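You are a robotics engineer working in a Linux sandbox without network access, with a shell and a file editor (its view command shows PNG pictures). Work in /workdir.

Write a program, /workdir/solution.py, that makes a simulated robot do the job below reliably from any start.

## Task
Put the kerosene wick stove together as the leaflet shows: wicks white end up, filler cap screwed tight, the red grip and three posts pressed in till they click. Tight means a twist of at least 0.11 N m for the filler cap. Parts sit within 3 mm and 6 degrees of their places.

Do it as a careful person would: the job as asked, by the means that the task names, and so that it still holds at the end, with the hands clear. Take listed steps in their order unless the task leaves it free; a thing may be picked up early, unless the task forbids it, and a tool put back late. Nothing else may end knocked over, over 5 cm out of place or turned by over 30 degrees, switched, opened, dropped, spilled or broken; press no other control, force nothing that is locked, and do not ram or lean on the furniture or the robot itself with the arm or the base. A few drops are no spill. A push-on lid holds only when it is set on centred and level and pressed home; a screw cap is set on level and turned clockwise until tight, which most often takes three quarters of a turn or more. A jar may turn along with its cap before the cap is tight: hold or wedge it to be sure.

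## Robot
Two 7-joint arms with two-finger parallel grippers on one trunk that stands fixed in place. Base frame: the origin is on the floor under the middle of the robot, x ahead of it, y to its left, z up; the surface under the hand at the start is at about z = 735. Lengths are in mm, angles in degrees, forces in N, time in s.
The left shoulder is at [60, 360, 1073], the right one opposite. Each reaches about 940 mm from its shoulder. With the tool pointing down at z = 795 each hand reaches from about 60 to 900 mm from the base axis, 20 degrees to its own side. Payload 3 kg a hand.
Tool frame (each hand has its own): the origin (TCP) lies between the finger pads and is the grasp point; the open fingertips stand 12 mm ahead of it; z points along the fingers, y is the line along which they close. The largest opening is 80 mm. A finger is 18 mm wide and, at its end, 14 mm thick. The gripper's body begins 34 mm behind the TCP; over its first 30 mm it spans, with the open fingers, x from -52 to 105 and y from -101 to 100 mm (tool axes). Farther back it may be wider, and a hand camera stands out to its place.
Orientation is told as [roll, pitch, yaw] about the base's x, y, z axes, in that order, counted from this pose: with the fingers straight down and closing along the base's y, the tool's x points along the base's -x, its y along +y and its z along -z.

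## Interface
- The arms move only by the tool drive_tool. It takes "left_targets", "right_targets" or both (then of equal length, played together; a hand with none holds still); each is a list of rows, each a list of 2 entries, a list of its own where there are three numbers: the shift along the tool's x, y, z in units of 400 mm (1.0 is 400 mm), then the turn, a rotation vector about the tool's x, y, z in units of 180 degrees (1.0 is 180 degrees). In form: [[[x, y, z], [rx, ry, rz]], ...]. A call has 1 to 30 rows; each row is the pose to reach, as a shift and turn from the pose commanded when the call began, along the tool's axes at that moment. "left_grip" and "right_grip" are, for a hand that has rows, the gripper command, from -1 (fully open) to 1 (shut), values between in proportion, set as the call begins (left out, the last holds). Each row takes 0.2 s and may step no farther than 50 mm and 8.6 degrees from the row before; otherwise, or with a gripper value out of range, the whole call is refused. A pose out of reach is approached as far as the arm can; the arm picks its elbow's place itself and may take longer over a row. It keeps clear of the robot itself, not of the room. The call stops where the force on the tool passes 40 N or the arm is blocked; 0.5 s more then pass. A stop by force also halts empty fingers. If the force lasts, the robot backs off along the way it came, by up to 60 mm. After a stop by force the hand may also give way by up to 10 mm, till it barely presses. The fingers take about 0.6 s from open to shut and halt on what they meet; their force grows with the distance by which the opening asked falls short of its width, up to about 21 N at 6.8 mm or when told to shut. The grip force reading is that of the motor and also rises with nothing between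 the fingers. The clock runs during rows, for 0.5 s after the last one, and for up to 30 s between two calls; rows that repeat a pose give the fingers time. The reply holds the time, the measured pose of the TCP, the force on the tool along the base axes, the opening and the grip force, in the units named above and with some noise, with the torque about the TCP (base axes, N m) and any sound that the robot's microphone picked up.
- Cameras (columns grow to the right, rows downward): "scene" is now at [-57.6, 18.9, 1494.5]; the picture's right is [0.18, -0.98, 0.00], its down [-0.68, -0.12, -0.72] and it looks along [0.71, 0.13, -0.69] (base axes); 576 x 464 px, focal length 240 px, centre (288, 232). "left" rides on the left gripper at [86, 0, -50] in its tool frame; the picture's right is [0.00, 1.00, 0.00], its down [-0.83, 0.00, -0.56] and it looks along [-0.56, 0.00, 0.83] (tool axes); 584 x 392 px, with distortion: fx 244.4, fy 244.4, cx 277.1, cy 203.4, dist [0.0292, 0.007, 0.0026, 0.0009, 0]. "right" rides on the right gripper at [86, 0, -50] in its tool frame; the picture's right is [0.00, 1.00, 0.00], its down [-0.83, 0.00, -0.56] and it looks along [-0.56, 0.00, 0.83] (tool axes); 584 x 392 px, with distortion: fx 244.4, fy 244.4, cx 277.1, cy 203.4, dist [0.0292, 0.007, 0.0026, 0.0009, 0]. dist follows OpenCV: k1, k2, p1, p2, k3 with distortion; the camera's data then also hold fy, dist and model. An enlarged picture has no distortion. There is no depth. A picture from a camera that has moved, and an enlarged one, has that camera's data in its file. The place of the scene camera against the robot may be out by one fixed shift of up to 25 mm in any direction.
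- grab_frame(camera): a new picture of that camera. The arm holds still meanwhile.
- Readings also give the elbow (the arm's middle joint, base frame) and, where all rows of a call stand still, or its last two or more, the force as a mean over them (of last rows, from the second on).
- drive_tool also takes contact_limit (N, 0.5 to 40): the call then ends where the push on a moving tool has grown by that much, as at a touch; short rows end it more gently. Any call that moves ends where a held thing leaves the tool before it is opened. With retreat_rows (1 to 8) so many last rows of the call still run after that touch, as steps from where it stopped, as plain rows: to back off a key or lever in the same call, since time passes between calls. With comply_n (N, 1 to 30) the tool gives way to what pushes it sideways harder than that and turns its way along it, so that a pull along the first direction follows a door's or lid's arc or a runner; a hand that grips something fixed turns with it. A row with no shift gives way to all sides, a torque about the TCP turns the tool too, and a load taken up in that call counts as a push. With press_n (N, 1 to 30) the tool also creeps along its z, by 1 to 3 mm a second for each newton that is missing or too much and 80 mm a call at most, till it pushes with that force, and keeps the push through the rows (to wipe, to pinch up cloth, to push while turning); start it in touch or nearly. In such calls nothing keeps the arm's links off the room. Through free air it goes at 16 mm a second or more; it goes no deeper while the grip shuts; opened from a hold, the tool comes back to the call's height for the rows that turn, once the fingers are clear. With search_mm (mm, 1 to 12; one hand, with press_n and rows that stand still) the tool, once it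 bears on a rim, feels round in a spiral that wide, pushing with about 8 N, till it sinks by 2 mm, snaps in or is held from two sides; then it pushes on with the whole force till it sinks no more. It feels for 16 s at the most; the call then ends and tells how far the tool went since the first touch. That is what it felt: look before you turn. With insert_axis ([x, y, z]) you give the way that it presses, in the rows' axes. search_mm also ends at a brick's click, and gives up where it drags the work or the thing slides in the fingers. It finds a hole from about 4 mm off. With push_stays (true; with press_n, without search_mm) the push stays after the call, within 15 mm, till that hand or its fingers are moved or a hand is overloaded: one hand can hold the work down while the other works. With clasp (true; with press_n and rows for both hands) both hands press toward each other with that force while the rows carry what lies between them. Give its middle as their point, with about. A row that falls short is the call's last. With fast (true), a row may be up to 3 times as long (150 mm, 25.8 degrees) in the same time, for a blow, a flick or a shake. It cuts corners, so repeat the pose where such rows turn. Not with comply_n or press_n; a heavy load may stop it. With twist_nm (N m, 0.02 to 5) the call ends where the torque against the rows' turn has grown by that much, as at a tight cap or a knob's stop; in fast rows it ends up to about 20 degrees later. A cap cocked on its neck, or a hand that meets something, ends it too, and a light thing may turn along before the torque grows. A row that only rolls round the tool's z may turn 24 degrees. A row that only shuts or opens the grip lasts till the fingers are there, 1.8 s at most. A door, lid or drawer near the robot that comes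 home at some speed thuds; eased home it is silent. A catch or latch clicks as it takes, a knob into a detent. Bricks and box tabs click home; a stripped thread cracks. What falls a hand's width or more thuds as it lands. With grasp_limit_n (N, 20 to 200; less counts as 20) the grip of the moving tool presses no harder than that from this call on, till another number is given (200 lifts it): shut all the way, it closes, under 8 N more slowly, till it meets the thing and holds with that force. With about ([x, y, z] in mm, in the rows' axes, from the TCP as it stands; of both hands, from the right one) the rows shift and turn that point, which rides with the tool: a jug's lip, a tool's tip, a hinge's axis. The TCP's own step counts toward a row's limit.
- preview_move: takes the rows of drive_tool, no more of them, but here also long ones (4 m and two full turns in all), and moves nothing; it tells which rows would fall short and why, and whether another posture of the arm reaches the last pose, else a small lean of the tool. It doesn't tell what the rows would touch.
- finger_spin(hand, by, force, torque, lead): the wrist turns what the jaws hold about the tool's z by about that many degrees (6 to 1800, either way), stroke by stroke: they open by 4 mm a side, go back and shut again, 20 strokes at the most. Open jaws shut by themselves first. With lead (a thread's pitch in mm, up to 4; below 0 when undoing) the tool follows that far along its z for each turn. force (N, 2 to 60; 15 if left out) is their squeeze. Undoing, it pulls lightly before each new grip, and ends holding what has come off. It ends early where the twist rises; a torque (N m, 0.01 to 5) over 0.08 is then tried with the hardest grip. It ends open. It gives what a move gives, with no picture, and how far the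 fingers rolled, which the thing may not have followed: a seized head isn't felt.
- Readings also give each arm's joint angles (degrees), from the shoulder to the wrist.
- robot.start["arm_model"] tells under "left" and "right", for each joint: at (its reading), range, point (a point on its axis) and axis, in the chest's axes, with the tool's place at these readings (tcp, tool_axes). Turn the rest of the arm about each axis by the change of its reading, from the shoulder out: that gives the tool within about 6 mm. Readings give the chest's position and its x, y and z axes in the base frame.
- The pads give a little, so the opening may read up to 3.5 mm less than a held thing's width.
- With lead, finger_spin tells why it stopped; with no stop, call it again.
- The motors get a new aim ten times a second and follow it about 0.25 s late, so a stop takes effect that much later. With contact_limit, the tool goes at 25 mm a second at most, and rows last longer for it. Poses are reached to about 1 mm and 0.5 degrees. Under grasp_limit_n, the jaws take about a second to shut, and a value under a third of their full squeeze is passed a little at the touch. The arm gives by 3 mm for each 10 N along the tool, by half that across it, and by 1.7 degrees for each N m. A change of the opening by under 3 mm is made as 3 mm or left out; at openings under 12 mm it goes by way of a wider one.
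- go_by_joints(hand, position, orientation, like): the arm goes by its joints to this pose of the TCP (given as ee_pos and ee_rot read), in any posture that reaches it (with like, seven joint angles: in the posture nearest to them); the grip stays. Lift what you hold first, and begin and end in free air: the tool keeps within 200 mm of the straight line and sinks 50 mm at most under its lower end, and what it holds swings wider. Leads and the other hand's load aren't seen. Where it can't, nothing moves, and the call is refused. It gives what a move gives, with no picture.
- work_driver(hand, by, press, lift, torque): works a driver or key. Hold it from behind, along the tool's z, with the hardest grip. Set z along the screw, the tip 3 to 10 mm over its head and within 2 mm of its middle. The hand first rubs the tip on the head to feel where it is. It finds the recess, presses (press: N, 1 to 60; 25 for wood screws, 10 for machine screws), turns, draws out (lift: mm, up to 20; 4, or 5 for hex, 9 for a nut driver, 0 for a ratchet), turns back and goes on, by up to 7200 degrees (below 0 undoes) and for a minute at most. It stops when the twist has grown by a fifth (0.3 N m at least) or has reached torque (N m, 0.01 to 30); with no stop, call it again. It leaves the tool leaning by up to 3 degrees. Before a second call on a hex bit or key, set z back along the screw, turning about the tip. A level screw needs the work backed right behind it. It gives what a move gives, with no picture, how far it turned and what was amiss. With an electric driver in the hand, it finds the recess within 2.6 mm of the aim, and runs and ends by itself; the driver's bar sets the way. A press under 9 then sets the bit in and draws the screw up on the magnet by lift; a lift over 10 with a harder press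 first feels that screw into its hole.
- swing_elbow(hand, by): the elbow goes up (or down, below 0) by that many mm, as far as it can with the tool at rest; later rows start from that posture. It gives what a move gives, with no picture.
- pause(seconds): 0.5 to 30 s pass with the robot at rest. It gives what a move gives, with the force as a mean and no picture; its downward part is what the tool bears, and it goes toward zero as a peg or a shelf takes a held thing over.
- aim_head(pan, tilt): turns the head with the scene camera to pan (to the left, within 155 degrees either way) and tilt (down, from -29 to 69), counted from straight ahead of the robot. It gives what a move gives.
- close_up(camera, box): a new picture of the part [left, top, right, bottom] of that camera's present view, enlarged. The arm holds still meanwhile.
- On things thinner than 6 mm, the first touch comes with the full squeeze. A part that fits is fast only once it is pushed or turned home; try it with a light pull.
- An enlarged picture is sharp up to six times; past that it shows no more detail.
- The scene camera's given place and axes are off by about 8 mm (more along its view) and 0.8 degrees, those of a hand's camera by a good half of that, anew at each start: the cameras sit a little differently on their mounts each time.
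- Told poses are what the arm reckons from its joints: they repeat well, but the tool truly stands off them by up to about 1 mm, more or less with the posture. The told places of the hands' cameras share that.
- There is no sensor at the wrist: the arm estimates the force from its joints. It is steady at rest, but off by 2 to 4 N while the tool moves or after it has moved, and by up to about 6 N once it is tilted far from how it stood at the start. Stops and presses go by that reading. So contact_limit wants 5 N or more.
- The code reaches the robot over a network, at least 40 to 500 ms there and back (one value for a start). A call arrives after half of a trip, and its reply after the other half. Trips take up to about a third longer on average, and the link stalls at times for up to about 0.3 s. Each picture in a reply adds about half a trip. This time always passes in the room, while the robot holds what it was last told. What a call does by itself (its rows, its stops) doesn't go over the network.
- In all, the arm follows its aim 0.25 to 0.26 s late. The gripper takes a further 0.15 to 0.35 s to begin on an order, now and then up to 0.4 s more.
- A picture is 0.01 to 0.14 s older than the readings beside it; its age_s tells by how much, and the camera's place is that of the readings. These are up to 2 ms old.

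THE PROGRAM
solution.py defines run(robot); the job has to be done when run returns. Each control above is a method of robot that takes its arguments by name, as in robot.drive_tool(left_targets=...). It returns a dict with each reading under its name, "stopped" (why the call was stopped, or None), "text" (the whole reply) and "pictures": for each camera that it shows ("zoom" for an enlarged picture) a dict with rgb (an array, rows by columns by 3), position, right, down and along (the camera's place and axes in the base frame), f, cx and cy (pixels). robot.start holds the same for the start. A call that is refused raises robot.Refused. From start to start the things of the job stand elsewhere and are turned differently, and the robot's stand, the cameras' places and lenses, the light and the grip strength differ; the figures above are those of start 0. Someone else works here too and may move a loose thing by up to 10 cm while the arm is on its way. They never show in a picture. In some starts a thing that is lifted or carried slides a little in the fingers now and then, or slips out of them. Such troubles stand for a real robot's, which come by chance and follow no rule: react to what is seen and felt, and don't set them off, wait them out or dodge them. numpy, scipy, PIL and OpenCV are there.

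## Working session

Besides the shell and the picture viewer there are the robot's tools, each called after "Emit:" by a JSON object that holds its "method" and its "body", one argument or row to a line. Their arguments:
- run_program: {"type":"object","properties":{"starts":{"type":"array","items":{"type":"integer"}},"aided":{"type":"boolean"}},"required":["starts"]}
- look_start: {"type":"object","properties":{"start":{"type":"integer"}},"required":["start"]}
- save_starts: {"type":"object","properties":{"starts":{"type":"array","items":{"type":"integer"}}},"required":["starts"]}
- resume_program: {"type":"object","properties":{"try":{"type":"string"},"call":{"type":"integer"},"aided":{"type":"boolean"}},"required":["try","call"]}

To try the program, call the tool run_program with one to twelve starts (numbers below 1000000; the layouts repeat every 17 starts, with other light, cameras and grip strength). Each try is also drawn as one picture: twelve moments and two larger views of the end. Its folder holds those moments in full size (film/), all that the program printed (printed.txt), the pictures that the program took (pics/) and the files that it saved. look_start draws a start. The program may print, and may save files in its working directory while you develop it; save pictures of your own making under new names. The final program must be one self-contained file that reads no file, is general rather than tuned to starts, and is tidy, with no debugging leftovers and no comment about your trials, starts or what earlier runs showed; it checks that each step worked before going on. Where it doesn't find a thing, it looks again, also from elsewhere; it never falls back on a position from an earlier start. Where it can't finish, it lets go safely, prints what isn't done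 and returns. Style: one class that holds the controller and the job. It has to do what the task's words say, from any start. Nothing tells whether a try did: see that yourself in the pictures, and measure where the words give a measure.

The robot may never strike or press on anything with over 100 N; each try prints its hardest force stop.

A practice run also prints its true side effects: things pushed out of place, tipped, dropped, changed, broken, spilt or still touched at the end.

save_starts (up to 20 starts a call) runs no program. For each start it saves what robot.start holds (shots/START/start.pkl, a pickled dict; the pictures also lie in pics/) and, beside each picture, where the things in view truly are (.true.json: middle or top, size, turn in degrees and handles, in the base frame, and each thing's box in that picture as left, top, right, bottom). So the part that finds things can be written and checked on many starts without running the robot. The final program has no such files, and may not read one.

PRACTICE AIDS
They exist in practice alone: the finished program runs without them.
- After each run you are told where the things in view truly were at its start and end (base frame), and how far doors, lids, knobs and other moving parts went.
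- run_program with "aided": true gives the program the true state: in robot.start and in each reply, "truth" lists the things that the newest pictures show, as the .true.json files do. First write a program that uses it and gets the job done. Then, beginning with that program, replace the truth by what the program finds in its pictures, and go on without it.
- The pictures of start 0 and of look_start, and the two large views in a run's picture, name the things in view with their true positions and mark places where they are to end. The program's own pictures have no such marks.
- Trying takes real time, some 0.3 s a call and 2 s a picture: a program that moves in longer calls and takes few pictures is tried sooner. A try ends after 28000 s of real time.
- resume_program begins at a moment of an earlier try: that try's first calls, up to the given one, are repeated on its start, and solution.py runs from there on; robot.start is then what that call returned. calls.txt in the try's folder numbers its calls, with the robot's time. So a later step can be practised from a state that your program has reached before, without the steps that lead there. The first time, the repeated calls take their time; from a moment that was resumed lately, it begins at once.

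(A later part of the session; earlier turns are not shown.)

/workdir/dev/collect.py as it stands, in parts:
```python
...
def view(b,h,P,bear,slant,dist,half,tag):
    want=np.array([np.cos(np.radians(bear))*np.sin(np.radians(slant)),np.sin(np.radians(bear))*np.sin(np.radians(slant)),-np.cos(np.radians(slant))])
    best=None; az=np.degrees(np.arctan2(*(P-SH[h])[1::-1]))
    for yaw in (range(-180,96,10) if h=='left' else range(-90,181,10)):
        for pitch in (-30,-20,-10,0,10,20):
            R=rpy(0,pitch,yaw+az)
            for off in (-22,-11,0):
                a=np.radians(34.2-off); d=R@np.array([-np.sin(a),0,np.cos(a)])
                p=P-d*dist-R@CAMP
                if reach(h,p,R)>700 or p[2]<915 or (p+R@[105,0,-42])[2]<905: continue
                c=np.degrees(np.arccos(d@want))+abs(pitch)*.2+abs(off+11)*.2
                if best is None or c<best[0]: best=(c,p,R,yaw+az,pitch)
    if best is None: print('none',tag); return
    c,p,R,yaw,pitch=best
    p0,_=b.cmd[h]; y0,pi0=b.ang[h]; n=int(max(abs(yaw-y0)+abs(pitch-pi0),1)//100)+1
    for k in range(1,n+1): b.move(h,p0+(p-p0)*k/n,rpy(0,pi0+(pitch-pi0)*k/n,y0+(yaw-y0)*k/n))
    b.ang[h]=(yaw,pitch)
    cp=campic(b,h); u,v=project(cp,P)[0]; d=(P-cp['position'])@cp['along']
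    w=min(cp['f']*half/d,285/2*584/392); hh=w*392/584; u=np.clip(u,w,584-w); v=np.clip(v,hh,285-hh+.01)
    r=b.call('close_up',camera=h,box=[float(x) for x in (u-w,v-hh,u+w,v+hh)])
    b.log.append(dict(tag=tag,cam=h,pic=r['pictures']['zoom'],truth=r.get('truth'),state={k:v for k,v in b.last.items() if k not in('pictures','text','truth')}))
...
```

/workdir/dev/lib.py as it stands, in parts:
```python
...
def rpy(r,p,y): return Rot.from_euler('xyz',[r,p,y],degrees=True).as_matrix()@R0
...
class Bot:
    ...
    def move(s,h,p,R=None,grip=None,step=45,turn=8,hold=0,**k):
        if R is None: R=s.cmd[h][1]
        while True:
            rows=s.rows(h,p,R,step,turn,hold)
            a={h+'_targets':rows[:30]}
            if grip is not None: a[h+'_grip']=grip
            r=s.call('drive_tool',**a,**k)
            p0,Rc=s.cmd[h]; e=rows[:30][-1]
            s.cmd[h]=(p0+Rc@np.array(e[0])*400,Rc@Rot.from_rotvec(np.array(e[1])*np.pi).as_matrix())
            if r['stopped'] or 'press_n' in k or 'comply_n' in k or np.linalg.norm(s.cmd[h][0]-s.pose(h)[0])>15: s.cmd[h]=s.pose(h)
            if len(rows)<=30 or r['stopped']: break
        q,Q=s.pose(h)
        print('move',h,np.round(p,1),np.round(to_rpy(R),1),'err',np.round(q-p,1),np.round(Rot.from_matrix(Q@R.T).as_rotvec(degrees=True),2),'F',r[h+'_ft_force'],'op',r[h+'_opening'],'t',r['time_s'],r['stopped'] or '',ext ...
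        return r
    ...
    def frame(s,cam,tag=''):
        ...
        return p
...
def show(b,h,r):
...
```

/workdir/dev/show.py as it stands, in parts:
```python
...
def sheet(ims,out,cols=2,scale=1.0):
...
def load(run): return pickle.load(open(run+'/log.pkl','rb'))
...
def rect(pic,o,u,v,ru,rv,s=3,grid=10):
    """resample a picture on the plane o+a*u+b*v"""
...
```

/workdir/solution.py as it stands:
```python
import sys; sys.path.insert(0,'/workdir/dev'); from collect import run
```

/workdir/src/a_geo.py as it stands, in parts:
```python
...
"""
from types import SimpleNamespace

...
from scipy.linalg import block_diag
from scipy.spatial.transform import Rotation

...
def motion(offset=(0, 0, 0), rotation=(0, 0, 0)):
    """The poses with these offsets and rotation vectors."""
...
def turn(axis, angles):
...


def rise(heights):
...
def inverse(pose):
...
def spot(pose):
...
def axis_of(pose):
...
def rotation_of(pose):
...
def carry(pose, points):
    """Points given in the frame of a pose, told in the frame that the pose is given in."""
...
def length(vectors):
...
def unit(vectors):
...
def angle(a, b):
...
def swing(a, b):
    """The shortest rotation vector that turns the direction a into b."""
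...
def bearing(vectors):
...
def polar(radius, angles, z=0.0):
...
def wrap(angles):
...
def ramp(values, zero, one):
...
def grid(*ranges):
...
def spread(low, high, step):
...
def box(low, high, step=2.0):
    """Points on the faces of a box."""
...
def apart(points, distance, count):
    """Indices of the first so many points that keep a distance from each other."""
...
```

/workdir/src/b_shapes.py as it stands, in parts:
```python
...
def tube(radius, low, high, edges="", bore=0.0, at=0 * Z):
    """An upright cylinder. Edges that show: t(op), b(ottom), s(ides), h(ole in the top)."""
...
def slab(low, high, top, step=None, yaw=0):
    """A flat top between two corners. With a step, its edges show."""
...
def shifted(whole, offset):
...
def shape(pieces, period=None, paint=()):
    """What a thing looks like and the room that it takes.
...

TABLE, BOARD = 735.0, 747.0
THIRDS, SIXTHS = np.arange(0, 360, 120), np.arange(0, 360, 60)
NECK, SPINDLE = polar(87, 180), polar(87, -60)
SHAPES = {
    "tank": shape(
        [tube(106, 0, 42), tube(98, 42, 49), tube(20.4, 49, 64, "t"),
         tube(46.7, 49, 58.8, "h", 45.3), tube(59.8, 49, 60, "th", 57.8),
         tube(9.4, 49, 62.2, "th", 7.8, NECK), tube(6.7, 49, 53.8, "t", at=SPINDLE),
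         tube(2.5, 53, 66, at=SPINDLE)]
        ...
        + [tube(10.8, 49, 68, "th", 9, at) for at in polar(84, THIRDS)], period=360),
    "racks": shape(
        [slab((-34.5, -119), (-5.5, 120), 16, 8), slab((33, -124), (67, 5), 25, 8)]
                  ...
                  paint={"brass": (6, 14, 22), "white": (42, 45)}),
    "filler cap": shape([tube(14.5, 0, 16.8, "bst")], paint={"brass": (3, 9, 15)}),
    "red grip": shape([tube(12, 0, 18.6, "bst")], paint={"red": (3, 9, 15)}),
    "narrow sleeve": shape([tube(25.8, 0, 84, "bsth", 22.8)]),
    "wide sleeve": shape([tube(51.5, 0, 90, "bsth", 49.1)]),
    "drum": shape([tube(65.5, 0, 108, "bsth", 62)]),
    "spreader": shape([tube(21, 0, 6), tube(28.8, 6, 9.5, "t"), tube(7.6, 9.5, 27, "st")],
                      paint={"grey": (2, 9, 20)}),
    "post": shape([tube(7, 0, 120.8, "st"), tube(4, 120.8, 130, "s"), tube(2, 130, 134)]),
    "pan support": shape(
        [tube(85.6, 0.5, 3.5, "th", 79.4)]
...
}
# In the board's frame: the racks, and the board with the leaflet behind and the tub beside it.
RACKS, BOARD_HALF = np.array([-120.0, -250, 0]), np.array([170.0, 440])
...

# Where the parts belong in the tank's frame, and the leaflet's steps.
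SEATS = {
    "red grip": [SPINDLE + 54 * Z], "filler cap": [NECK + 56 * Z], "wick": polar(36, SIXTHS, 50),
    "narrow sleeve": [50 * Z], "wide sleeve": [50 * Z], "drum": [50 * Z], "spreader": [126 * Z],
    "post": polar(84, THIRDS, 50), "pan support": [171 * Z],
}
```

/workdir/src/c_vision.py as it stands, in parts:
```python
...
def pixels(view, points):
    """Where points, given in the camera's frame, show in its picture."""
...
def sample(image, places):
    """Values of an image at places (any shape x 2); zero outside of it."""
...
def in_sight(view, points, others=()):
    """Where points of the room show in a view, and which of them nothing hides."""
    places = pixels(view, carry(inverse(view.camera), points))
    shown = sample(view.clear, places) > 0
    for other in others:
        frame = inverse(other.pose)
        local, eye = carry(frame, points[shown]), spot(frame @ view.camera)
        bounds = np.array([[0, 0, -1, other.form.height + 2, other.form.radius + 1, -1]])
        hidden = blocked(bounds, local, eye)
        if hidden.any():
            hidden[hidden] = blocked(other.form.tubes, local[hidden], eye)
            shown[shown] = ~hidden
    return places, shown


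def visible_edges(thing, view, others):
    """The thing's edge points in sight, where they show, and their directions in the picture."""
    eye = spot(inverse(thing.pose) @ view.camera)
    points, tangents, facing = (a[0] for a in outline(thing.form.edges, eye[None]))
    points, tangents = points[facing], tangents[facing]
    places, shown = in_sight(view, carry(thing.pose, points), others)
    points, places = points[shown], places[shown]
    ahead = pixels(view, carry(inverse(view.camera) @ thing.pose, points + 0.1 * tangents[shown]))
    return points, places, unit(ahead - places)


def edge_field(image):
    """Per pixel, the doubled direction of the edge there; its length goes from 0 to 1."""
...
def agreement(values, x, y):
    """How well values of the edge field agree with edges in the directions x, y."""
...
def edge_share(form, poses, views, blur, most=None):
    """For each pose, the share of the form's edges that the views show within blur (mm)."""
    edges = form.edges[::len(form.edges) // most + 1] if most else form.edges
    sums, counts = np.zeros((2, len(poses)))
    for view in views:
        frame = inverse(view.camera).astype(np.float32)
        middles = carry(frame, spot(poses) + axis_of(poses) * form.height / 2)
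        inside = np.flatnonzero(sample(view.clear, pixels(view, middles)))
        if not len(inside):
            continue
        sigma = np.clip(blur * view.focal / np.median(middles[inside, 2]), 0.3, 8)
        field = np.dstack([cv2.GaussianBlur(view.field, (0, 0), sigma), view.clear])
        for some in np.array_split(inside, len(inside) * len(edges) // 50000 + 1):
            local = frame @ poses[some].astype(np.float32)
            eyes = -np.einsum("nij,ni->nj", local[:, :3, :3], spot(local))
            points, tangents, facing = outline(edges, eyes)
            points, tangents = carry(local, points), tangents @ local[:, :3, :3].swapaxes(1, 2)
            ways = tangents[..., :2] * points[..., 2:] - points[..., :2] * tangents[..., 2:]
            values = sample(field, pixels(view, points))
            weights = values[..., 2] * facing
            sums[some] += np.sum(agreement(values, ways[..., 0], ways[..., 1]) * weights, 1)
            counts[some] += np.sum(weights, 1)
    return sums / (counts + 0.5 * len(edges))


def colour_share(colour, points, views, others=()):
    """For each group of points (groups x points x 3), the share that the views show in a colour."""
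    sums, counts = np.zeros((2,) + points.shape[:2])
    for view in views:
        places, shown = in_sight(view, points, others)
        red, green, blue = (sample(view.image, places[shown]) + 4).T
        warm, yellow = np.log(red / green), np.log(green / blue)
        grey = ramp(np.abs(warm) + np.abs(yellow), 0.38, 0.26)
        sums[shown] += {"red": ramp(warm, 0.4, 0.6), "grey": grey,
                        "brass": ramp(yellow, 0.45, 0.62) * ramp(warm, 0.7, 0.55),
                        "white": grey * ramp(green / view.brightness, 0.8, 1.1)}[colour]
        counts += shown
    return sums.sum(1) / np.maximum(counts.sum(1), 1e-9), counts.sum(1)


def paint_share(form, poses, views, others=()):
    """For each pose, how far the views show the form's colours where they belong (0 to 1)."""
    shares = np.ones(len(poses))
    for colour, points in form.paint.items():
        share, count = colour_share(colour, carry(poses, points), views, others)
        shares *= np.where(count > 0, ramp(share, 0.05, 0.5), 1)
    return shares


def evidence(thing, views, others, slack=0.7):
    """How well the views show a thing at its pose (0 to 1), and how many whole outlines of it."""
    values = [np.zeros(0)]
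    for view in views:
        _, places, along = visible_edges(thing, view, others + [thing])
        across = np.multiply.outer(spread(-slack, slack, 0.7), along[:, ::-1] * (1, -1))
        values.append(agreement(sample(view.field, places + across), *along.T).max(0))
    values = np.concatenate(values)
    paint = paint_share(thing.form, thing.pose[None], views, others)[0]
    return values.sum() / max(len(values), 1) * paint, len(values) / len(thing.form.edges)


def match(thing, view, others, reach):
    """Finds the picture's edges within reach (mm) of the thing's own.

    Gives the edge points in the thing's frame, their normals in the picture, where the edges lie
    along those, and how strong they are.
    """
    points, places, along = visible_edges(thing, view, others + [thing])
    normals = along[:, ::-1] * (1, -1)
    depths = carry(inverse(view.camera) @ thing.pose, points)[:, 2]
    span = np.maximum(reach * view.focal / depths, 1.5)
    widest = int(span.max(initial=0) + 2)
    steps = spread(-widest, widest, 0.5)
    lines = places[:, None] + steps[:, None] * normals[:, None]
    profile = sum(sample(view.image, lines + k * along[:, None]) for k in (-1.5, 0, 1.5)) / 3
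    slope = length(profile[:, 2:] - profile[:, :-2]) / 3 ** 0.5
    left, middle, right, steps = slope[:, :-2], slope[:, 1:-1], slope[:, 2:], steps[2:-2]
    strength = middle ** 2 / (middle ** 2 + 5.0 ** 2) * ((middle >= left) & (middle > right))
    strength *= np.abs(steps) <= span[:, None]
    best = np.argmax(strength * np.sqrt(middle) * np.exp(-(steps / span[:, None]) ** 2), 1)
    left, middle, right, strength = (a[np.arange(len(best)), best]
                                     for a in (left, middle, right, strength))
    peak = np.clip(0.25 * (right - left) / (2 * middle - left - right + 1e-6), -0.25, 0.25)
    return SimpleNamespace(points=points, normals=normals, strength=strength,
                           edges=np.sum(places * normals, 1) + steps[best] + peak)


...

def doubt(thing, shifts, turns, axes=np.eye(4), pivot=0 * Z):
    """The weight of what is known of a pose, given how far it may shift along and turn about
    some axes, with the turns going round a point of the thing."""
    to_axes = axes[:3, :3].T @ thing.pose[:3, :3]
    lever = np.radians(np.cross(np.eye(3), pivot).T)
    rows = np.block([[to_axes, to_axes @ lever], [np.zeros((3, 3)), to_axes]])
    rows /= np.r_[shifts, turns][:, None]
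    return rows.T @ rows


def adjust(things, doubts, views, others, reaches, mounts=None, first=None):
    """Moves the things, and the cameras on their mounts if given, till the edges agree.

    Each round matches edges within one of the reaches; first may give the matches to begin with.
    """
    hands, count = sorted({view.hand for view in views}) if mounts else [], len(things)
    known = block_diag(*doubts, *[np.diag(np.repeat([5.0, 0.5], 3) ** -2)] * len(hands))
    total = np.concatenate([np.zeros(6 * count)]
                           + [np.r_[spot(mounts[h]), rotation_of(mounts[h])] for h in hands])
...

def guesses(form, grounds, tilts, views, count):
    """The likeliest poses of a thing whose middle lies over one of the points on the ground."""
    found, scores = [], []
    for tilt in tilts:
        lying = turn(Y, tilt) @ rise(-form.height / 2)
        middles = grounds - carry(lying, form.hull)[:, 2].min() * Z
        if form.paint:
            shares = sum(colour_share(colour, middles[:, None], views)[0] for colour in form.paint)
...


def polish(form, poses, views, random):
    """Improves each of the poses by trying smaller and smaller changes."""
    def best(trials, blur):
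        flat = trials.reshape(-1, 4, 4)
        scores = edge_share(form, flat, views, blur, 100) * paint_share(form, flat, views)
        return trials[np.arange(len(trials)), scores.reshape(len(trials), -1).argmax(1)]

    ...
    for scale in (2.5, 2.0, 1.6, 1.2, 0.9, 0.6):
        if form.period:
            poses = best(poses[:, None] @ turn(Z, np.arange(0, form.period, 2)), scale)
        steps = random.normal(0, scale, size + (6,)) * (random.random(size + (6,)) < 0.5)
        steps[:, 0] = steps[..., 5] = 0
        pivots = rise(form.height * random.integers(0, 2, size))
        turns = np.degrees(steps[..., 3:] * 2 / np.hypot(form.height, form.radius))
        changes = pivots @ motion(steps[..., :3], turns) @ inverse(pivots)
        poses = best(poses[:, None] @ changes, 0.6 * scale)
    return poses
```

```bash
cd /workdir; python - <<'E'
import sys; sys.path.insert(0,'dev')
from show import *
L=load('runs/005_start0'); ims=[]
for i in (2,3,4,5):
    l=L[i]; o='left' if l['cam']=='right' else 'right'; s=l['state']; p=np.array(s[o+'_ee_pos']); R=rpy(*s[o+'_ee_rot']); pic=l['pic']
    d=R.T@(pic['position']-p); print(i,l['tag'],l['cam'],d.round(),s[o+'_opening'])
    u=R[:,0] if abs(d[1])>abs(d[0]) else R[:,1]
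    ims.append(rect(pic,p,u,R[:,2],(-110,110),(-110,30),3.4) if i<4 else rect(pic,p,u,R[:,2],(-75,75),(-65,30),5))
sheet(ims,'tmp/a.png',2)
E
```

```text
2 gside left [ -1. 360.  -0.] 80.0
3 gfront left [-360.   -1.   -2.] 40.0
4 gfinger left [-360.   -1.   -2.] 40.0
5 gfinger2 left [-295.  206.   -0.] 80.0
```

View /workdir/tmp/a.png

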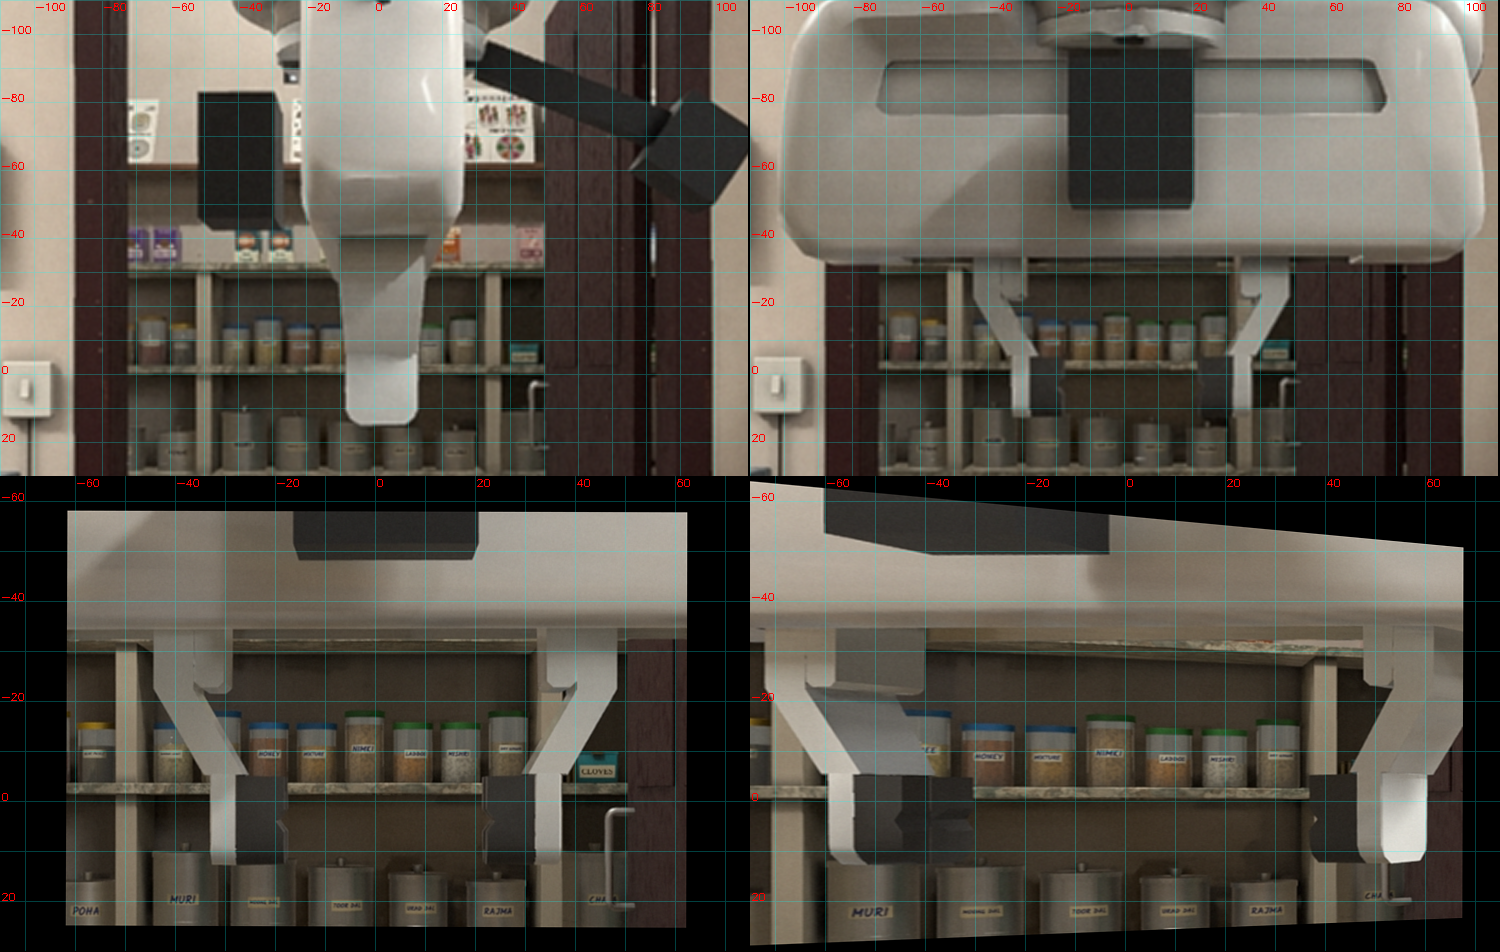

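```bash
cd /workdir; python - <<'E'
s=open('src/c_vision.py').read()
s=s.replace('''    places = pixels(view, carry(inverse(view.camera), points))
    shown = sample(view.clear, places) > 0
''','''    local = carry(inverse(view.camera), points)
    places = pixels(view, local)
    shown = sample(view.range, places) > np.abs(local[..., 2])
''')
s=s.replace('''def visible_edges(''','''def hide(view, things):
    """The same view, with its range of sight ending just before the things."""
    local = carry(inverse(view.camera), skin_of(things))
    places = np.round(pixels(view, local)).astype(int)
    inside = np.all((places >= 0) & (places < view.range.shape[::-1]), 1) & (local[:, 2] > 0)
    depth = np.full_like(view.range, np.inf)
    np.minimum.at(depth, tuple(places[inside].T[::-1]), local[inside, 2].astype(np.float32) - 1)
    depth = np.minimum(view.range, cv2.erode(depth, np.ones((3, 3))))
    return SimpleNamespace(**{**vars(view), "range": depth})


def visible_edges(''')
s=s.replace("np.flatnonzero(sample(view.clear, pixels(view, middles)))","np.flatnonzero(sample(view.range, pixels(view, middles)))")
s=s.replace("sigma), view.clear])","sigma), view.range])")
s=s.replace("weights = values[..., 2] * facing","weights = facing & (values[..., 2] > np.abs(points[..., 2]))")
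a=s.index('def evidence('); b=s.index('def match(')
s=s[:a]+'''def evidence(thing, views, others=(), slack=0.3):
    """How well the views show a thing within slack (mm) of its pose, from 0 to 1, and how many
    whole outlines of it they should show."""
    values = [np.zeros(0)]
    for view in views:
        _, places, along = visible_edges(thing, view, [*others, thing])
        reach = slack * view.focal / length(middle(thing) - spot(view.camera))
        across = np.multiply.outer(spread(-reach, reach, 0.7), along[:, ::-1] * (1, -1))
        values.append(agreement(sample(view.field, places + across), *along.T).max(0))
    values = np.concatenate(values)
    paint = paint_share(thing.form, thing.pose[None], views, others)[0]
    return values.sum() / max(len(values), 1) * paint, len(values) / len(thing.form.edges)


'''+s[b:]
s=s.replace("visible_edges(thing, view, others + [thing])","visible_edges(thing, view, [*others, thing])")
s=s.replace("left, middle, right","left, peak, right").replace("middle ** 2 / (middle ** 2 + 5.0 ** 2) * ((middle >= left) & (middle > right))","peak ** 2 / (peak ** 2 + 5.0 ** 2) * ((peak >= left) & (peak > right))").replace("np.sqrt(middle)","np.sqrt(peak)").replace("    peak = np.clip(0.25 * (right - left) / (2 * middle - left","    rest = np.clip(0.25 * (right - left) / (2 * peak - left").replace("steps[best] + peak)","steps[best] + rest)").replace('''
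                                     for a in (left''','''
                                   for a in (left''')
a=s.index('def doubt('); b=s.index('def adjust(')
s=s[:a]+'''def doubt(thing, shifts, turns, axes=None):
    """The weight of what is known of a pose, given how far it may shift along and turn about the
    axes of another pose, or else about its middle along the room's axes."""
    to_axes = inverse(motion(middle(thing)) if axes is None else axes) @ thing.pose
    rotation = to_axes[:3, :3]
    lever = np.radians(np.cross(spot(to_axes), rotation.T).T)
    rows = np.block([[rotation, lever], [np.zeros((3, 3)), rotation]]) / np.r_[shifts, turns][:, None]
    return rows.T @ rows + np.diag([0, 0, 0, 0, 0, 0 if thing.form.period else 1e4])


'''+s[b:]
a=s.index('def guesses('); b=s.index('def polish(')
s=s[:a]+'''def guesses(form, grounds, tilt, views, count):
    """The likeliest poses of a thing that has this tilt and rests over one of the ground points."""
    leaning = turn(Y, tilt) @ rise(-form.height / 2)
    middles = grounds - carry(leaning, form.hull)[:, 2].min() * Z
    if form.paint:
        shares = sum(colour_share(colour, middles[:, None], views) for colour in form.paint)
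        likeliest = np.argsort(-shares)[:800]
        middles = middles[likeliest[shares[likeliest] > 0.2]]
    found, scores = [np.zeros((0, 4, 4))], [np.zeros(0)]
    for heading in (range(0, 360, 15) if tilt % 180 else [0]) if len(middles) else []:
        poses = motion(middles) @ turn(Z, heading) @ leaning
        score = edge_share(form, poses, views, 1.2 + form.radius / 40, 24 + int(form.radius))
        best = np.argsort(-score)[:300]
        found.append(poses[best])
        scores.append(score[best] * paint_share(form, poses[best], views))
    poses = np.concatenate(found)[np.argsort(-np.concatenate(scores))]
    return poses[apart(spot(poses @ rise(form.height / 2)), min(form.radius + 3, 25), count)]


'''+s[b:]
s=s.replace("    return sums.sum(1) / np.maximum(counts.sum(1), 1e-9), counts.sum(1)","    return (sums.sum(1) + 0.15) / (counts.sum(1) + 1)")
s=s.replace('''        share, count = colour_share(colour, carry(poses, points), views, others)
        shares *= np.where(count > 0, ramp(share, 0.05, 0.5), 1)
''','''        shares *= ramp(colour_share(colour, carry(poses, points), views, others, 0.5), 0.1, 0.45)
''').replace("def colour_share(colour, points, views, others=()):","def colour_share(colour, points, views, others=(), unseen=0.0):").replace("(sums.sum(1) + 0.15) / (counts.sum(1) + 1)","(sums.sum(1) + unseen / 2) / (counts.sum(1) + 1 / 2)")
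s=s.replace("poses[:, None] @ turn(Z, np.arange(0, form.period, 2)), scale)","poses[:, None] @ turn(Z, np.arange(0, form.period, 2)), scale)").replace("        if form.period:\n            poses = best","        if form.period and scale >= 2:\n            poses = best").replace("steps[:, 0] = steps[..., 5] = 0","steps[:, 0] = 0").replace("np.hypot(form.height, form.radius))","np.hypot(form.height, 2 * form.radius))")
open('src/c_vision.py','w').write(s)

s=open('src/b_shapes.py').read()
s=s.replace('''TABLE, BOARD = 735.0''','''def make(kind, pose):
    return SimpleNamespace(kind=kind, form=SHAPES[kind], pose=pose)


def middle(thing):
    return spot(thing.pose @ rise(thing.form.height / 2))


def skin_of(things):
    return np.vstack([carry(thing.pose, thing.form.skin) for thing in things])


TABLE, BOARD = 735.0''')
a=s.index('# In the board'); b=s.index('# Where the parts belong')
s=s[:a].rstrip()[:-1]+'''    # The board, with the leaflet behind it and the tub beside it.
    "bench": shape([slab((-170, -440), (170, 440), 0), slab((180, -190), (300, 260), 320),
                    slab((-110, 470), (300, 750), 160)]),
}
RACKS = np.array([-120.0, -250, 0])  # in the board's frame

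'''+s[b:]
s=s.replace("and the leaflet's steps","in the order of the leaflet's steps")
open('src/b_shapes.py','w').write(s)
E
cat > src/d_plan.py <<'E'


# ------------------------------------------------------------------------------- planning

SHOULDERS = {"left": np.array([60.0, 360, 1073]), "right": np.array([60.0, -360, 1073])}
MID_ROLL = {"left": -45, "right": 45}
REACH = 702  # from the shoulder to the wrist
DOWN = turn(Y, 180)
MAP_CORNER, MAP_SIZE = np.array([380, -800]), (820, 1700)
BODY = np.vstack([
    box((-21, -101, -42), (21, 101, -34), 8), box((-25, -102, -107), (25, 102, -44), 11),
    box((-33, -33, -107), (33, 33, -85), 11), box((-53, -17, -82), (-28, 17, -40), 9),
    box((74, -15, -77), (106, 15, -42), 9), box((25, -7, -94), (80, 7, -64), 11),
    *(polar(49, spread(0, 360, 15), z) for z in spread(-200, -107, 16))])

# Width between the pads, place of the grip seen from above, and the heights that the pads may take.
HOLDS = {
    "red grip": (24, 0 * X, 0, 18.6), "filler cap": (29, 0 * X, 0, 16.8),
    "wick": (12, 0 * X, 0, 36.5), "narrow sleeve": (51.6, 0 * X, 0, 84),
    "wide sleeve": (3, 50.3 * Y, 0, 90), "drum": (3.5, 63.7 * Y, 0, 108),
    "spreader": (15.5, 0 * X, 9.5, 27), "post": (14, 0 * X, 0, 120.8),
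    "pan support": (6, -46 * X, 3, 22.5),
}


def finger(opening, side):
    """Points on the tip and on the root of a finger, in the tool's frame."""
    tip, root = box((-9, 0, -5.3), (9, 14, 12.3), 3.6), box((-11, 0, -34), (11, 14, -5.3), 5)
    root[:, 1] += 6 + 6 * ramp(root[:, 2], -5.3, -22) - 6 * ramp(root[:, 2], -12, -5.3)
    return [(points + opening / 2 * Y) * (1, side, 1) for points in (tip, root)]


@cache
def fingers(opening):
    return np.vstack(finger(opening, 1) + finger(opening, -1))


def cells(points):
    found = np.clip(points[..., :2] - MAP_CORNER + 0.5, 0, np.subtract(MAP_SIZE, 1)).astype(int)
    return found[..., 0], found[..., 1]


def room_of(things):
    """Height maps of the things, a cell to a millimetre, by the margin that they keep."""
    heights, points = np.full(MAP_SIZE, TABLE, np.float32), skin_of(things).astype(np.float32)
    np.maximum.at(heights, cells(points), points[:, 2])
    shapes = {1: cv2.MORPH_RECT, 4: cv2.MORPH_ELLIPSE, 9: cv2.MORPH_ELLIPSE, 50: cv2.MORPH_RECT}
    return {margin: cv2.dilate(heights, cv2.getStructuringElement(kind, (2 * margin + 1,) * 2))
            for margin, kind in shapes.items()}


def headroom(heights, poses, points):
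    """For each pose, how far its points stay above a height map."""
    points = carry(poses.astype(np.float32), points.astype(np.float32))
    return (points[..., 2] - heights[cells(points)]).min(-1)


def flange(hand, poses):
    """From the shoulder to where the tool's axis meets the wrist."""
    return spot(poses) - 207 * axis_of(poses) - SHOULDERS[hand]


def wrist(hand, poses):
    end, axis = flange(hand, poses), axis_of(poses)
    return end - 88 * unit(end - axis * np.sum(end * axis, -1, keepdims=True))


def roll(hand, poses):
    """How far the wrist's last joint stands from the middle of its range, roughly."""
    level = motion(rotation=swing(axis_of(poses), -Z)) @ poses
    return wrap(bearing(-level[..., :3, 0]) - bearing(flange(hand, poses)) - MID_ROLL[hand])


def arm_headroom(room, hand, poses):
    joint = wrist(hand, poses)
    points = SHOULDERS[hand] + np.stack([flange(hand, poses), joint, 0.85 * joint, 0.7 * joint])
    return (points[..., 2] - room[50][cells(points)]).min(0) - 65


def safe_height(room, hand, poses, opening, load):
    """The heights at which the tool, its load and the arm clear everything with a good margin."""
    gaps = headroom(room[9], poses, np.vstack([fingers(opening), BODY, load]))
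    return spot(poses)[..., 2] + 12 - np.minimum(gaps, arm_headroom(room, hand, poses))


def sweep(hand, start, goal, shares, floor=0):
    """Poses on the way between two others: not below the floor, and within the wrist's range."""
    ends = np.array([start, goal])
    yaws = roll(hand, ends) + bearing(flange(hand, ends)) + MID_ROLL[hand]
    mix = np.c_[1 - shares, shares]
    poses = motion(mix @ spot(ends), mix @ swing(-Z, axis_of(ends))) @ turn(Z, mix @ yaws) @ DOWN
    poses[:, 2, 3] = np.maximum(poses[:, 2, 3], floor)
    joint = wrist(hand, poses)
    beyond = np.maximum(length(joint) - max(REACH, length(wrist(hand, ends)).max()) - 3, 0)
    return motion(-beyond[:, None] * unit(joint * (1, 1, 0))) @ poses


def paced(way, step=42):
    """Rows along a way (a function from shares to poses) that start and end gently."""
    for count in range(2, 200):
        poses = way((1 - np.cos(np.linspace(0, np.pi, count))) / 2)
        moves = inverse(poses[:-1]) @ poses[1:]
        if length(spot(moves)).max() <= step and length(rotation_of(moves)).max() <= 8:
            break
    return poses[1:]


def line(start, goal, shares):
    shift, turning = spot(goal) - spot(start), rotation_of(inverse(start) @ goal)
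    return motion(np.outer(shares, shift)) @ start @ motion(rotation=np.outer(shares, turning))


def tool_costs(room, hand, poses, opening, budget=np.inf):
    """How awkward each pose of the tool is; infinite if it is out of reach or touches something."""
    stretch, rolled = length(wrist(hand, poses)), np.abs(roll(hand, poses))
    costs = ((angle(axis_of(poses), -Z) / 22) ** 2 + 6 * ramp(stretch, 640, REACH) ** 2
             + 3 * ramp(rolled, 90, 150) ** 2)
    costs[(stretch > REACH) | (rolled > 150) | (arm_headroom(room, hand, poses) < 0)] = np.inf
    for margin, points, least, weight in ((1, fingers(opening), 1, np.inf), (4, BODY, 2, np.inf),
                                          (4, fingers(opening), 3, 3), (9, BODY, 8, 3)):
        left = np.flatnonzero(costs < budget)
        lack = ramp(headroom(room[margin], poses[left], points), least, least - 3)
        costs[left[lack > 0]] += weight * lack[lack > 0]
    return costs


@cache
def grasps_for(kind):
    """Poses of the tool in a part's frame that give a good hold, the best first."""
    width, place, low, high = HOLDS[kind]
    tilt, depth, aside, flip = grid(np.arange(-70, 71, 5.0), (-5, -2, 1, 4, 8, 12, 17),
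                                    (0, 4, 8), (0, 180) if place.any() else (0,)).T
    offsets = np.c_[aside * np.sign(tilt), 0 * tilt, high - depth]
    poses = motion(place) @ turn(Z, flip) @ motion(offsets, np.outer(tilt, Y)) @ DOWN
    touched = carry(inverse(poses), place + np.outer(np.arange(low, high, 0.5), Z))
    contact = 0.5 * np.sum((np.abs(touched[..., 0]) < 8.5) & (np.abs(touched[..., 2] - 3.5) < 8.8), 1)
    costs = 6 * ramp(contact, 15, 5) ** 2 + aside / 4 + np.abs(depth - 4) / 40
    part, opening = make(kind, motion((750, 0, 900))), width + 12
    room = room_of([part])
    good = ((contact >= 6) & ((aside == 0) | (np.abs(tilt) >= 25) & ~place.any())
            & (headroom(room[1], part.pose @ poses, fingers(opening)) > 1)
            & (headroom(room[4], part.pose @ poses, BODY) > 3))
    least = costs + (tilt / 22) ** 2
    return [SimpleNamespace(pose=poses[k], cost=costs[k], least=least[k], opening=opening)
            for k in np.argsort(least) if good[k]]


def spun(form, pose):
    """The poses of a part that look the same, as far as their y axis is about level."""
    if form.period:
        return pose @ turn(Z, np.arange(0, 360, form.period))
    poses = pose @ turn(Z, bearing(pose[2, :2]) + np.arange(0, 360, 10))
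    return poses[np.abs(poses[:, 2, 1]) < 0.26]


def cheapest(room, hands, grasps, sources, targets, shunned, extra=0.0, budget=60.0):
    """The best way to take a part from one of the source poses to one of the target poses.

    Without sources, the part is in the hand already. Poses of the tool near shunned ones cost more.
    """
    def costs_of(hand, poses, opening, limit):
        costs = tool_costs(room, hand, poses, opening, limit)
        for other_hand, pose, penalty in shunned:
            near = length(spot(poses) - spot(pose)) < 15
            alike = np.einsum("nij,ij->n", poses[:, :3, :3], pose[:3, :3]) > 2.95
            costs[near & alike & (hand == other_hand)] += penalty
        return costs

    best = None
    for grasp, hand in ((grasp, hand) for grasp in grasps for hand in hands):
        if grasp.least >= budget:
            break
        puts, picks = targets @ grasp.pose, None if sources is None else sources @ grasp.pose
        costs = np.zeros((1, 1)) + grasp.cost
        if picks is not None:
            costs = costs + costs_of(hand, picks, grasp.opening, budget - grasp.least)[:, None]
            if costs.min() >= budget:
                continue
            costs = costs + np.abs(roll(hand, picks)[:, None] - roll(hand, puts)) / 200
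        costs = costs + extra + costs_of(hand, puts, grasp.opening, budget - costs.min())
        source, target = np.unravel_index(np.argmin(costs), costs.shape)
        if costs[source, target] < budget:
            budget = costs[source, target]
            best = SimpleNamespace(
                hand=hand, grasp=grasp, cost=budget, source=source, target=targets[target],
                pick=None if picks is None else picks[source], put=puts[target])
    return best


def free_spots(room, form, origin, count=10):
    """Places on the board with room for a part, the most open and the handiest first."""
    space = cv2.distanceTransform(np.uint8(np.abs(room[1] - BOARD) < 0.5), cv2.DIST_L2, 5)
    space = np.minimum(space - 0.7 * form.radius, cv2.distanceTransform(
        np.uint8(room[1] < BOARD + 0.5), cv2.DIST_L2, 5) - form.radius)[::5, ::5]
    places = np.argwhere(space > 10) * 5 + MAP_CORNER
    far = [np.maximum(length(places - shoulder[:2]) - 750, 0) for shoulder in SHOULDERS.values()]
    costs = (0.4 * np.minimum(*far) + 0.1 * np.maximum(*far) + 0.02 * length(places - origin[:2])
             - np.minimum(space[space > 10], 35))
    places = places[np.argsort(costs)]
    places = places[apart(places, 45, count)]
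    return motion(np.c_[places, np.full(len(places), BOARD)])
E
sed -i 's/^from types import SimpleNamespace/from functools import cache\nfrom types import SimpleNamespace/' src/a_geo.py
cat > dev/p0.py <<'E'
import sys,pickle,time; sys.path.insert(0,'/workdir/dev')
exec(''.join(open(f'/workdir/src/{n}.py').read() for n in ('a_geo','b_shapes','c_vision','d_plan')))
np.set_printoptions(precision=1,suppress=True,linewidth=170)
for k in HOLDS:
    t=time.time(); g=grasps_for(k); print(k,len(g),round(time.time()-t,2),[(spot(x.pose).round(1).tolist(),round(float(angle(axis_of(x.pose),-Z))),round(float(x.least),2)) for x in g[:3]], max(round(float(angle(axis_of(x.pose),-Z))) for x in g))
print(len(BODY),len(fingers(20)),{k:(len(f.skin),len(f.hull),len(f.edges)) for k,f in SHAPES.items()})
E
time python dev/p0.py
```

```text
red grip 451 0.15 [([0.0, 0.0, 14.6], 0, 0.0), ([0.0, 0.0, 14.6], 5, 0.05), ([0.0, 0.0, 14.6], 5, 0.05)] 70
filler cap 430 0.09 [([0.0, 0.0, 12.8], 0, 0.0), ([0.0, 0.0, 12.8], 5, 0.05), ([0.0, 0.0, 12.8], 5, 0.05)] 70
wick 457 0.09 [([0.0, 0.0, 32.5], 0, 0.0), ([0.0, 0.0, 32.5], 5, 0.05), ([0.0, 0.0, 32.5], 5, 0.05)] 70
narrow sleeve 450 0.09 [([0.0, 0.0, 80.0], 0, 0.0), ([0.0, 0.0, 80.0], 5, 0.05), ([0.0, 0.0, 80.0], 5, 0.05)] 70
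wide sleeve 254 0.19 [([0.0, 50.3, 86.0], 0, 0.0), ([0.0, 50.3, 86.0], 0, 0.0), ([0.0, 50.3, 86.0], 5, 0.05)] 55
drum 252 0.16 [([0.0, 63.7, 104.0], 0, 0.0), ([0.0, 63.7, 104.0], 0, 0.0), ([0.0, 63.7, 104.0], 5, 0.05)] 55
spreader 182 0.09 [([0.0, 0.0, 23.0], 0, 0.0), ([0.0, 0.0, 26.0], 0, 0.32), ([0.0, 0.0, 26.0], 5, 0.37)] 70
post 457 0.1 [([0.0, 0.0, 116.8], 0, 0.0), ([0.0, 0.0, 116.8], 5, 0.05), ([0.0, 0.0, 116.8], 5, 0.05)] 70
pan support 247 0.17 [([-46.0, 0.0, 18.5], 0, 0.0), ([-46.0, 0.0, 18.5], 0, 0.0), ([-46.0, 0.0, 18.5], 5, 0.05)] 60
1413 520 {'tank': (74098, 2512, 582), 'racks': (4456, 214, 200), 'wick': (834, 227, 69), 'filler cap': (1154, 266, 56), 'red grip': (917, 298, 52), 'narrow sleeve': (4576, 464, 130), 'wide sleeve': (9698, 584, 196), 'drum': (14883, 1000, 196), 'spreader': (4565, 131, 63), 'post': (2091, 709, 49), 'pan support': (6627, 221, 271), 'bench': (118243, 7650, 0)}
real	0m2.028s
user	0m1.819s
sys	0m0.333s
```

```bash
cd /workdir; python - <<'E'
s=open('src/b_shapes.py').read()
s=s.replace('''    "racks": shape(''','''    "neck": shape([tube(9.4, 0, 13.2)]),
    "racks": shape(''')
open('src/b_shapes.py','w').write(s)
s=open('src/d_plan.py').read()
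s=s.replace('''"pan support": (6, -46 * X, 3, 22.5),''','''"pan support": (6, -46 * X, 3, 22.5), "neck": (18.8, 0 * X, 0, 13.2),''')
s=s.replace('''def spun(form, pose):''','''def fastening_grasps(kind):
    """Ways to hold the cap for screwing, to hold a post for pressing, or to push on the grip."""
    if kind == "post":
        return [grasp for grasp in grasps_for(kind) if angle(axis_of(grasp.pose), -Z) < 21]
    above, tilts = (9.7, [0]) if kind == "filler cap" else (23, [0, 5, -5, 10, -10, 15, -15])
    return [SimpleNamespace(pose=rise(above) @ turn(Y, tilt) @ DOWN @ rise(-12.3), cost=0,
                            least=(tilt / 22) ** 2, opening=HOLDS[kind][0] + 12) for tilt in tilts]


def spun(form, pose):''')
open('src/d_plan.py','w').write(s)
E
cat > src/e_robot.py <<'E'


# -------------------------------------------------------------------------------- the job

PARKED = {"left": motion((430, 500, 1050)) @ DOWN, "right": motion((430, -480, 1050)) @ DOWN}
FASTENED = ("red grip", "filler cap", "post")


class StoveBuilder:
    """Drives the arms and does the job. A step that goes wrong raises RuntimeError."""

    def __init__(self, robot):
        self.robot, self.reply, self.heard = robot, robot.start, ""
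        self.random = np.random.default_rng(0)
        self.lenses, self.mounts = {}, {}
        for self.hand in ("right", "left"):
            self.lenses[self.hand] = self.view_of(robot.start["pictures"][self.hand])
            self.lenses[self.hand].place = inverse(self.tool()) @ self.lenses[self.hand].told
            self.mounts[self.hand] = np.eye(4)
        self.stove = self.goal = self.held = None
        self.fixtures, self.loose, self.fitted, self.shunned = [], [], [], []
        self.lost = [make(kind, None) for kind, seats in SEATS.items() for _ in seats]
        self.seats = {kind: list(seats) for kind, seats in SEATS.items()}

    # ---- moving

    def call(self, control, **arguments):
        self.reply = getattr(self.robot, control)(**arguments)
        self.heard += self.reply["text"]

    def reading(self, name):
        return np.array(self.reply[f"{self.hand}_{name}"], float)

    def tool(self):
        rotation = Rotation.from_euler("xyz", self.reading("ee_rot"), degrees=True)
        return motion(self.reading("ee_pos"), rotation.as_rotvec(degrees=True)) @ DOWN

    def rows(self, poses):
        steps = inverse(self.tool()) @ poses
        rows = np.stack([spot(steps) / 400, rotation_of(steps) / 180], 1)
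        return {f"{self.hand}_targets": rows.tolist()}

    def drive(self, poses, opening=None, **options):
        """Runs the working hand through the poses, or till it is stopped."""
        if opening is not None:
            options[f"{self.hand}_grip"] = float(np.clip(1 - opening / 40, -1, 1))
        while len(poses):
            turned = length(rotation_of(inverse(self.tool()) @ poses[:30]))
            count = int(np.cumprod(turned < 160).sum())
            self.call("drive_tool", **self.rows(poses[:count]), **options)
            if self.held and not self.holds(self.held.kind):
                part, self.held = self.held, None
                part.pose = self.tool() @ part.in_hand
                self.lose(part)
                raise RuntimeError(f"the {part.kind} slipped out of the fingers")
            if self.reply["stopped"] or length(spot(self.tool()) - spot(poses[count - 1])) > 7:
                return
            poses = poses[count:]

    def travel(self, poses, opening=None):
        """Drives through free air and makes sure of the arrival."""
        self.drive(poses, opening)
        for _ in range(3):
            miss = inverse(self.tool()) @ poses[-1]
            if self.reply["stopped"] or length(spot(miss)) > 25 or length(rotation_of(miss)) > 15:
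                break
            if length(spot(miss)) < 3 and length(rotation_of(miss)) < 1.5:
                return
            self.call("pause", seconds=0.5)
            self.drive(paced(partial(line, self.tool(), poses[-1])))
        self.shunned.append((self.hand, poses[-1], 5))
        raise RuntimeError(self.reply["stopped"] or f"the {self.hand} arm fell short")

    def set_fingers(self, opening):
        self.drive(self.tool()[None], opening)

    def holds(self, kind):
        width = HOLDS[kind][0]
        return max(width - 4.5, 0.45 * width) < self.reading("opening") < width + 3

    def load(self):
        return carry(self.held.in_hand, self.held.form.hull) if self.held else np.zeros((0, 3))

    def above(self, room, pose, opening, least=0):
        """The pose raised till the hand is clear of all around it, and by the least given."""
        height = safe_height(room, self.hand, pose[None], opening, self.load())[0]
        return rise(max(height - spot(pose)[2], least)) @ pose

    def glide(self, room, goal, opening=None):
        """Goes up, across and down to the goal, no higher than the room asks for."""
        start, widths = self.tool(), {int(self.reading("opening")), int(opening or 0)} - {0}
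        way = sweep(self.hand, start, goal, np.linspace(0, 1, 120))
        floor = max(safe_height(room, self.hand, way, w, self.load()).max() for w in widths or [0])
        across = partial(sweep, self.hand, start, goal, floor=floor)
        first, last = across(np.array([0.0, 1.0]))
        if spot(first)[2] > spot(start)[2] + 3:
            self.travel(paced(partial(line, start, first), 25))
        self.travel(np.concatenate([paced(across), paced(partial(line, last, goal))]), opening)

    def lower(self, goal):
        """Goes straight down to the goal or a touch; tells how far above the goal that ended."""
        top = rise(spot(self.tool())[2] - spot(goal)[2]) @ goal
        miss = inverse(self.tool()) @ top
        if length(spot(miss)) > 2 or length(rotation_of(miss)) > 1:
            self.travel(paced(partial(line, self.tool(), top)))
        for _ in range(2):
            gap = spot(self.tool())[2] - spot(goal)[2]
            heights = np.r_[np.arange(0, 18, 3), np.arange(18, 400, 10)]
            self.drive(rise(heights[heights < max(gap - 2, 1)][::-1]) @ goal, contact_limit=7)
            gap = spot(self.tool())[2] - spot(goal)[2]
            if gap < 4 or self.reading("ft_force")[2] > 5:
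                break
        return gap

    def press(self, force, **options):
        down = -self.tool()[2, :3]
        self.drive(np.array([self.tool()] * 8), press_n=force, insert_axis=down.tolist(), **options)

    def use(self, hand):
        """Makes this the working hand, with the other one out of its way."""
        if hand != self.hand:
            self.park()
            self.hand = hand

    def park(self):
        if length(spot(self.tool()) - spot(PARKED[self.hand])) > 10:
            self.glide(self.room(), PARKED[self.hand])

    # ---- seeing

    def things(self):
        return [thing for thing in [self.stove, *self.fixtures, *self.loose]
                if thing and not among(thing, self.lost)]

    def room(self, without=(), plus=()):
        """The height maps of what is known. A lost part might stand anywhere."""
        room = room_of([thing for thing in self.things() if not among(thing, without)] + [*plus])
        if self.lost:
            tallest = BOARD + max(thing.form.height for thing in self.lost)
            room = {margin: np.maximum(heights, tallest) for margin, heights in room.items()}
        return room

    def lose(self, thing):
        self.loose = [part for part in self.loose if part is not thing]
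        self.lost.append(thing)

    def view_of(self, picture):
        axes = Rotation.from_matrix(np.c_[picture["right"], picture["down"], picture["along"]])
        image = cv2.GaussianBlur(np.asarray(picture["rgb"], np.float32), (0, 0), 0.7)
        return SimpleNamespace(
            hand=self.hand, told=motion(picture["position"], axes.as_rotvec(degrees=True)),
            focal=float(picture["f"]), centre=np.float32([picture["cx"], picture["cy"]]) - 0.5,
            image=image, field=edge_field(image), brightness=np.median(image[..., 1]),
            range=np.pad(np.full(np.subtract(image.shape[:2], 6), 1500, np.float32), 3))

    def picture(self, target=None, half=None):
        """A view from the working hand: all of it, or a half width (mm) round a target."""
        lens, tool = self.lenses[self.hand], self.tool()
        size = np.array(lens.range.shape[::-1]) / 2
        centre, halves = size, size - 0.5
        if half:
            local = carry(inverse(tool @ lens.place), target[None])[0]
            halves = halves * min(half * lens.focal / local[2] / size[0], 1)
            centre = np.clip(pixels(lens, local), halves + 0.1, 2 * size - halves - 0.1)
        self.call("close_up", camera=self.hand, box=np.r_[centre - halves, centre + halves].tolist())
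        view = self.view_of(self.reply["pictures"]["zoom"])
        view.camera = view.told @ self.mounts[self.hand]
        for points in (part for side in (1, -1) for part in finger(self.reading("opening"), side)):
            local = carry(inverse(view.camera) @ self.tool(), points)
            corners = cv2.convexHull(np.round(pixels(view, local)).astype(np.int32))
            cv2.fillConvexPoly(view.range, corners, float(local[:, 2].min()))
            cv2.polylines(view.range, [corners], True, float(local[:, 2].min()), 7)
        return view

    def look(self, target, heading, slant, distance, half=None):
        """Pictures a target from about that distance, looking that way, that far off the vertical.

        Gives a list of one view, or of none if the hand can't get to any such place.
        """
        room, opening = self.room(), self.reading("opening") if self.held else 80
        yaw, pitch, off, scale = grid(range(0, 360, 10), range(-30, 31, 10), (-8, 4, 16),
                                      (0.85, 1, 1.2)).T
        poses = turn(Z, yaw) @ turn(Y, pitch) @ DOWN
        cameras = poses @ self.lenses[self.hand].place
        sights = axis_of(cameras @ turn(X, off))
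        poses = motion(target - sights * (distance * scale)[:, None] - spot(cameras)) @ poses
        costs = (angle(sights, polar(np.tan(np.radians(slant)), heading, -1)) + np.abs(pitch) / 5
                 + np.abs(off - 4) / 5 + 40 * np.abs(scale - 1))
        fit = ((length(wrist(self.hand, poses)) < REACH - 8) & (np.abs(roll(self.hand, poses)) < 145)
               & (angle(axis_of(poses), flange(self.hand, poses)) > 30))
        poses = poses[fit][np.argsort(costs[fit])[:200]]
        poses = poses[safe_height(room, self.hand, poses, int(opening), self.load())
                      < spot(poses)[:, 2]]
        for pose in poses[:12:3]:
            if self.in_reach([pose]):
                self.glide(room, pose, None if self.held else opening)
                view = self.picture(target, half)
                if self.held:
                    self.held.pose = self.tool() @ self.held.in_hand
                return [hide(view, [self.held]) if self.held else view]
        return []

    def in_reach(self, stops):
        """Asks the robot whether the working hand can pass through these poses in turn."""
        stops = [self.tool(), *stops]
        poses = [sweep(self.hand, a, b, np.arange(1, 6) / 5) for a, b in zip(stops, stops[1:])]
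        try:
            answer = self.robot.preview_move(**self.rows(np.concatenate(poses)))
        except self.robot.Refused:
            return False
        return "fall short" not in answer["text"]

    def calibrate(self, thing, target, viewpoints):
        """Finds how the working hand's camera truly sits, from views all round a known thing."""
        views, first = [], []
        for view in (view for where in viewpoints for view in self.look(target, *where)):
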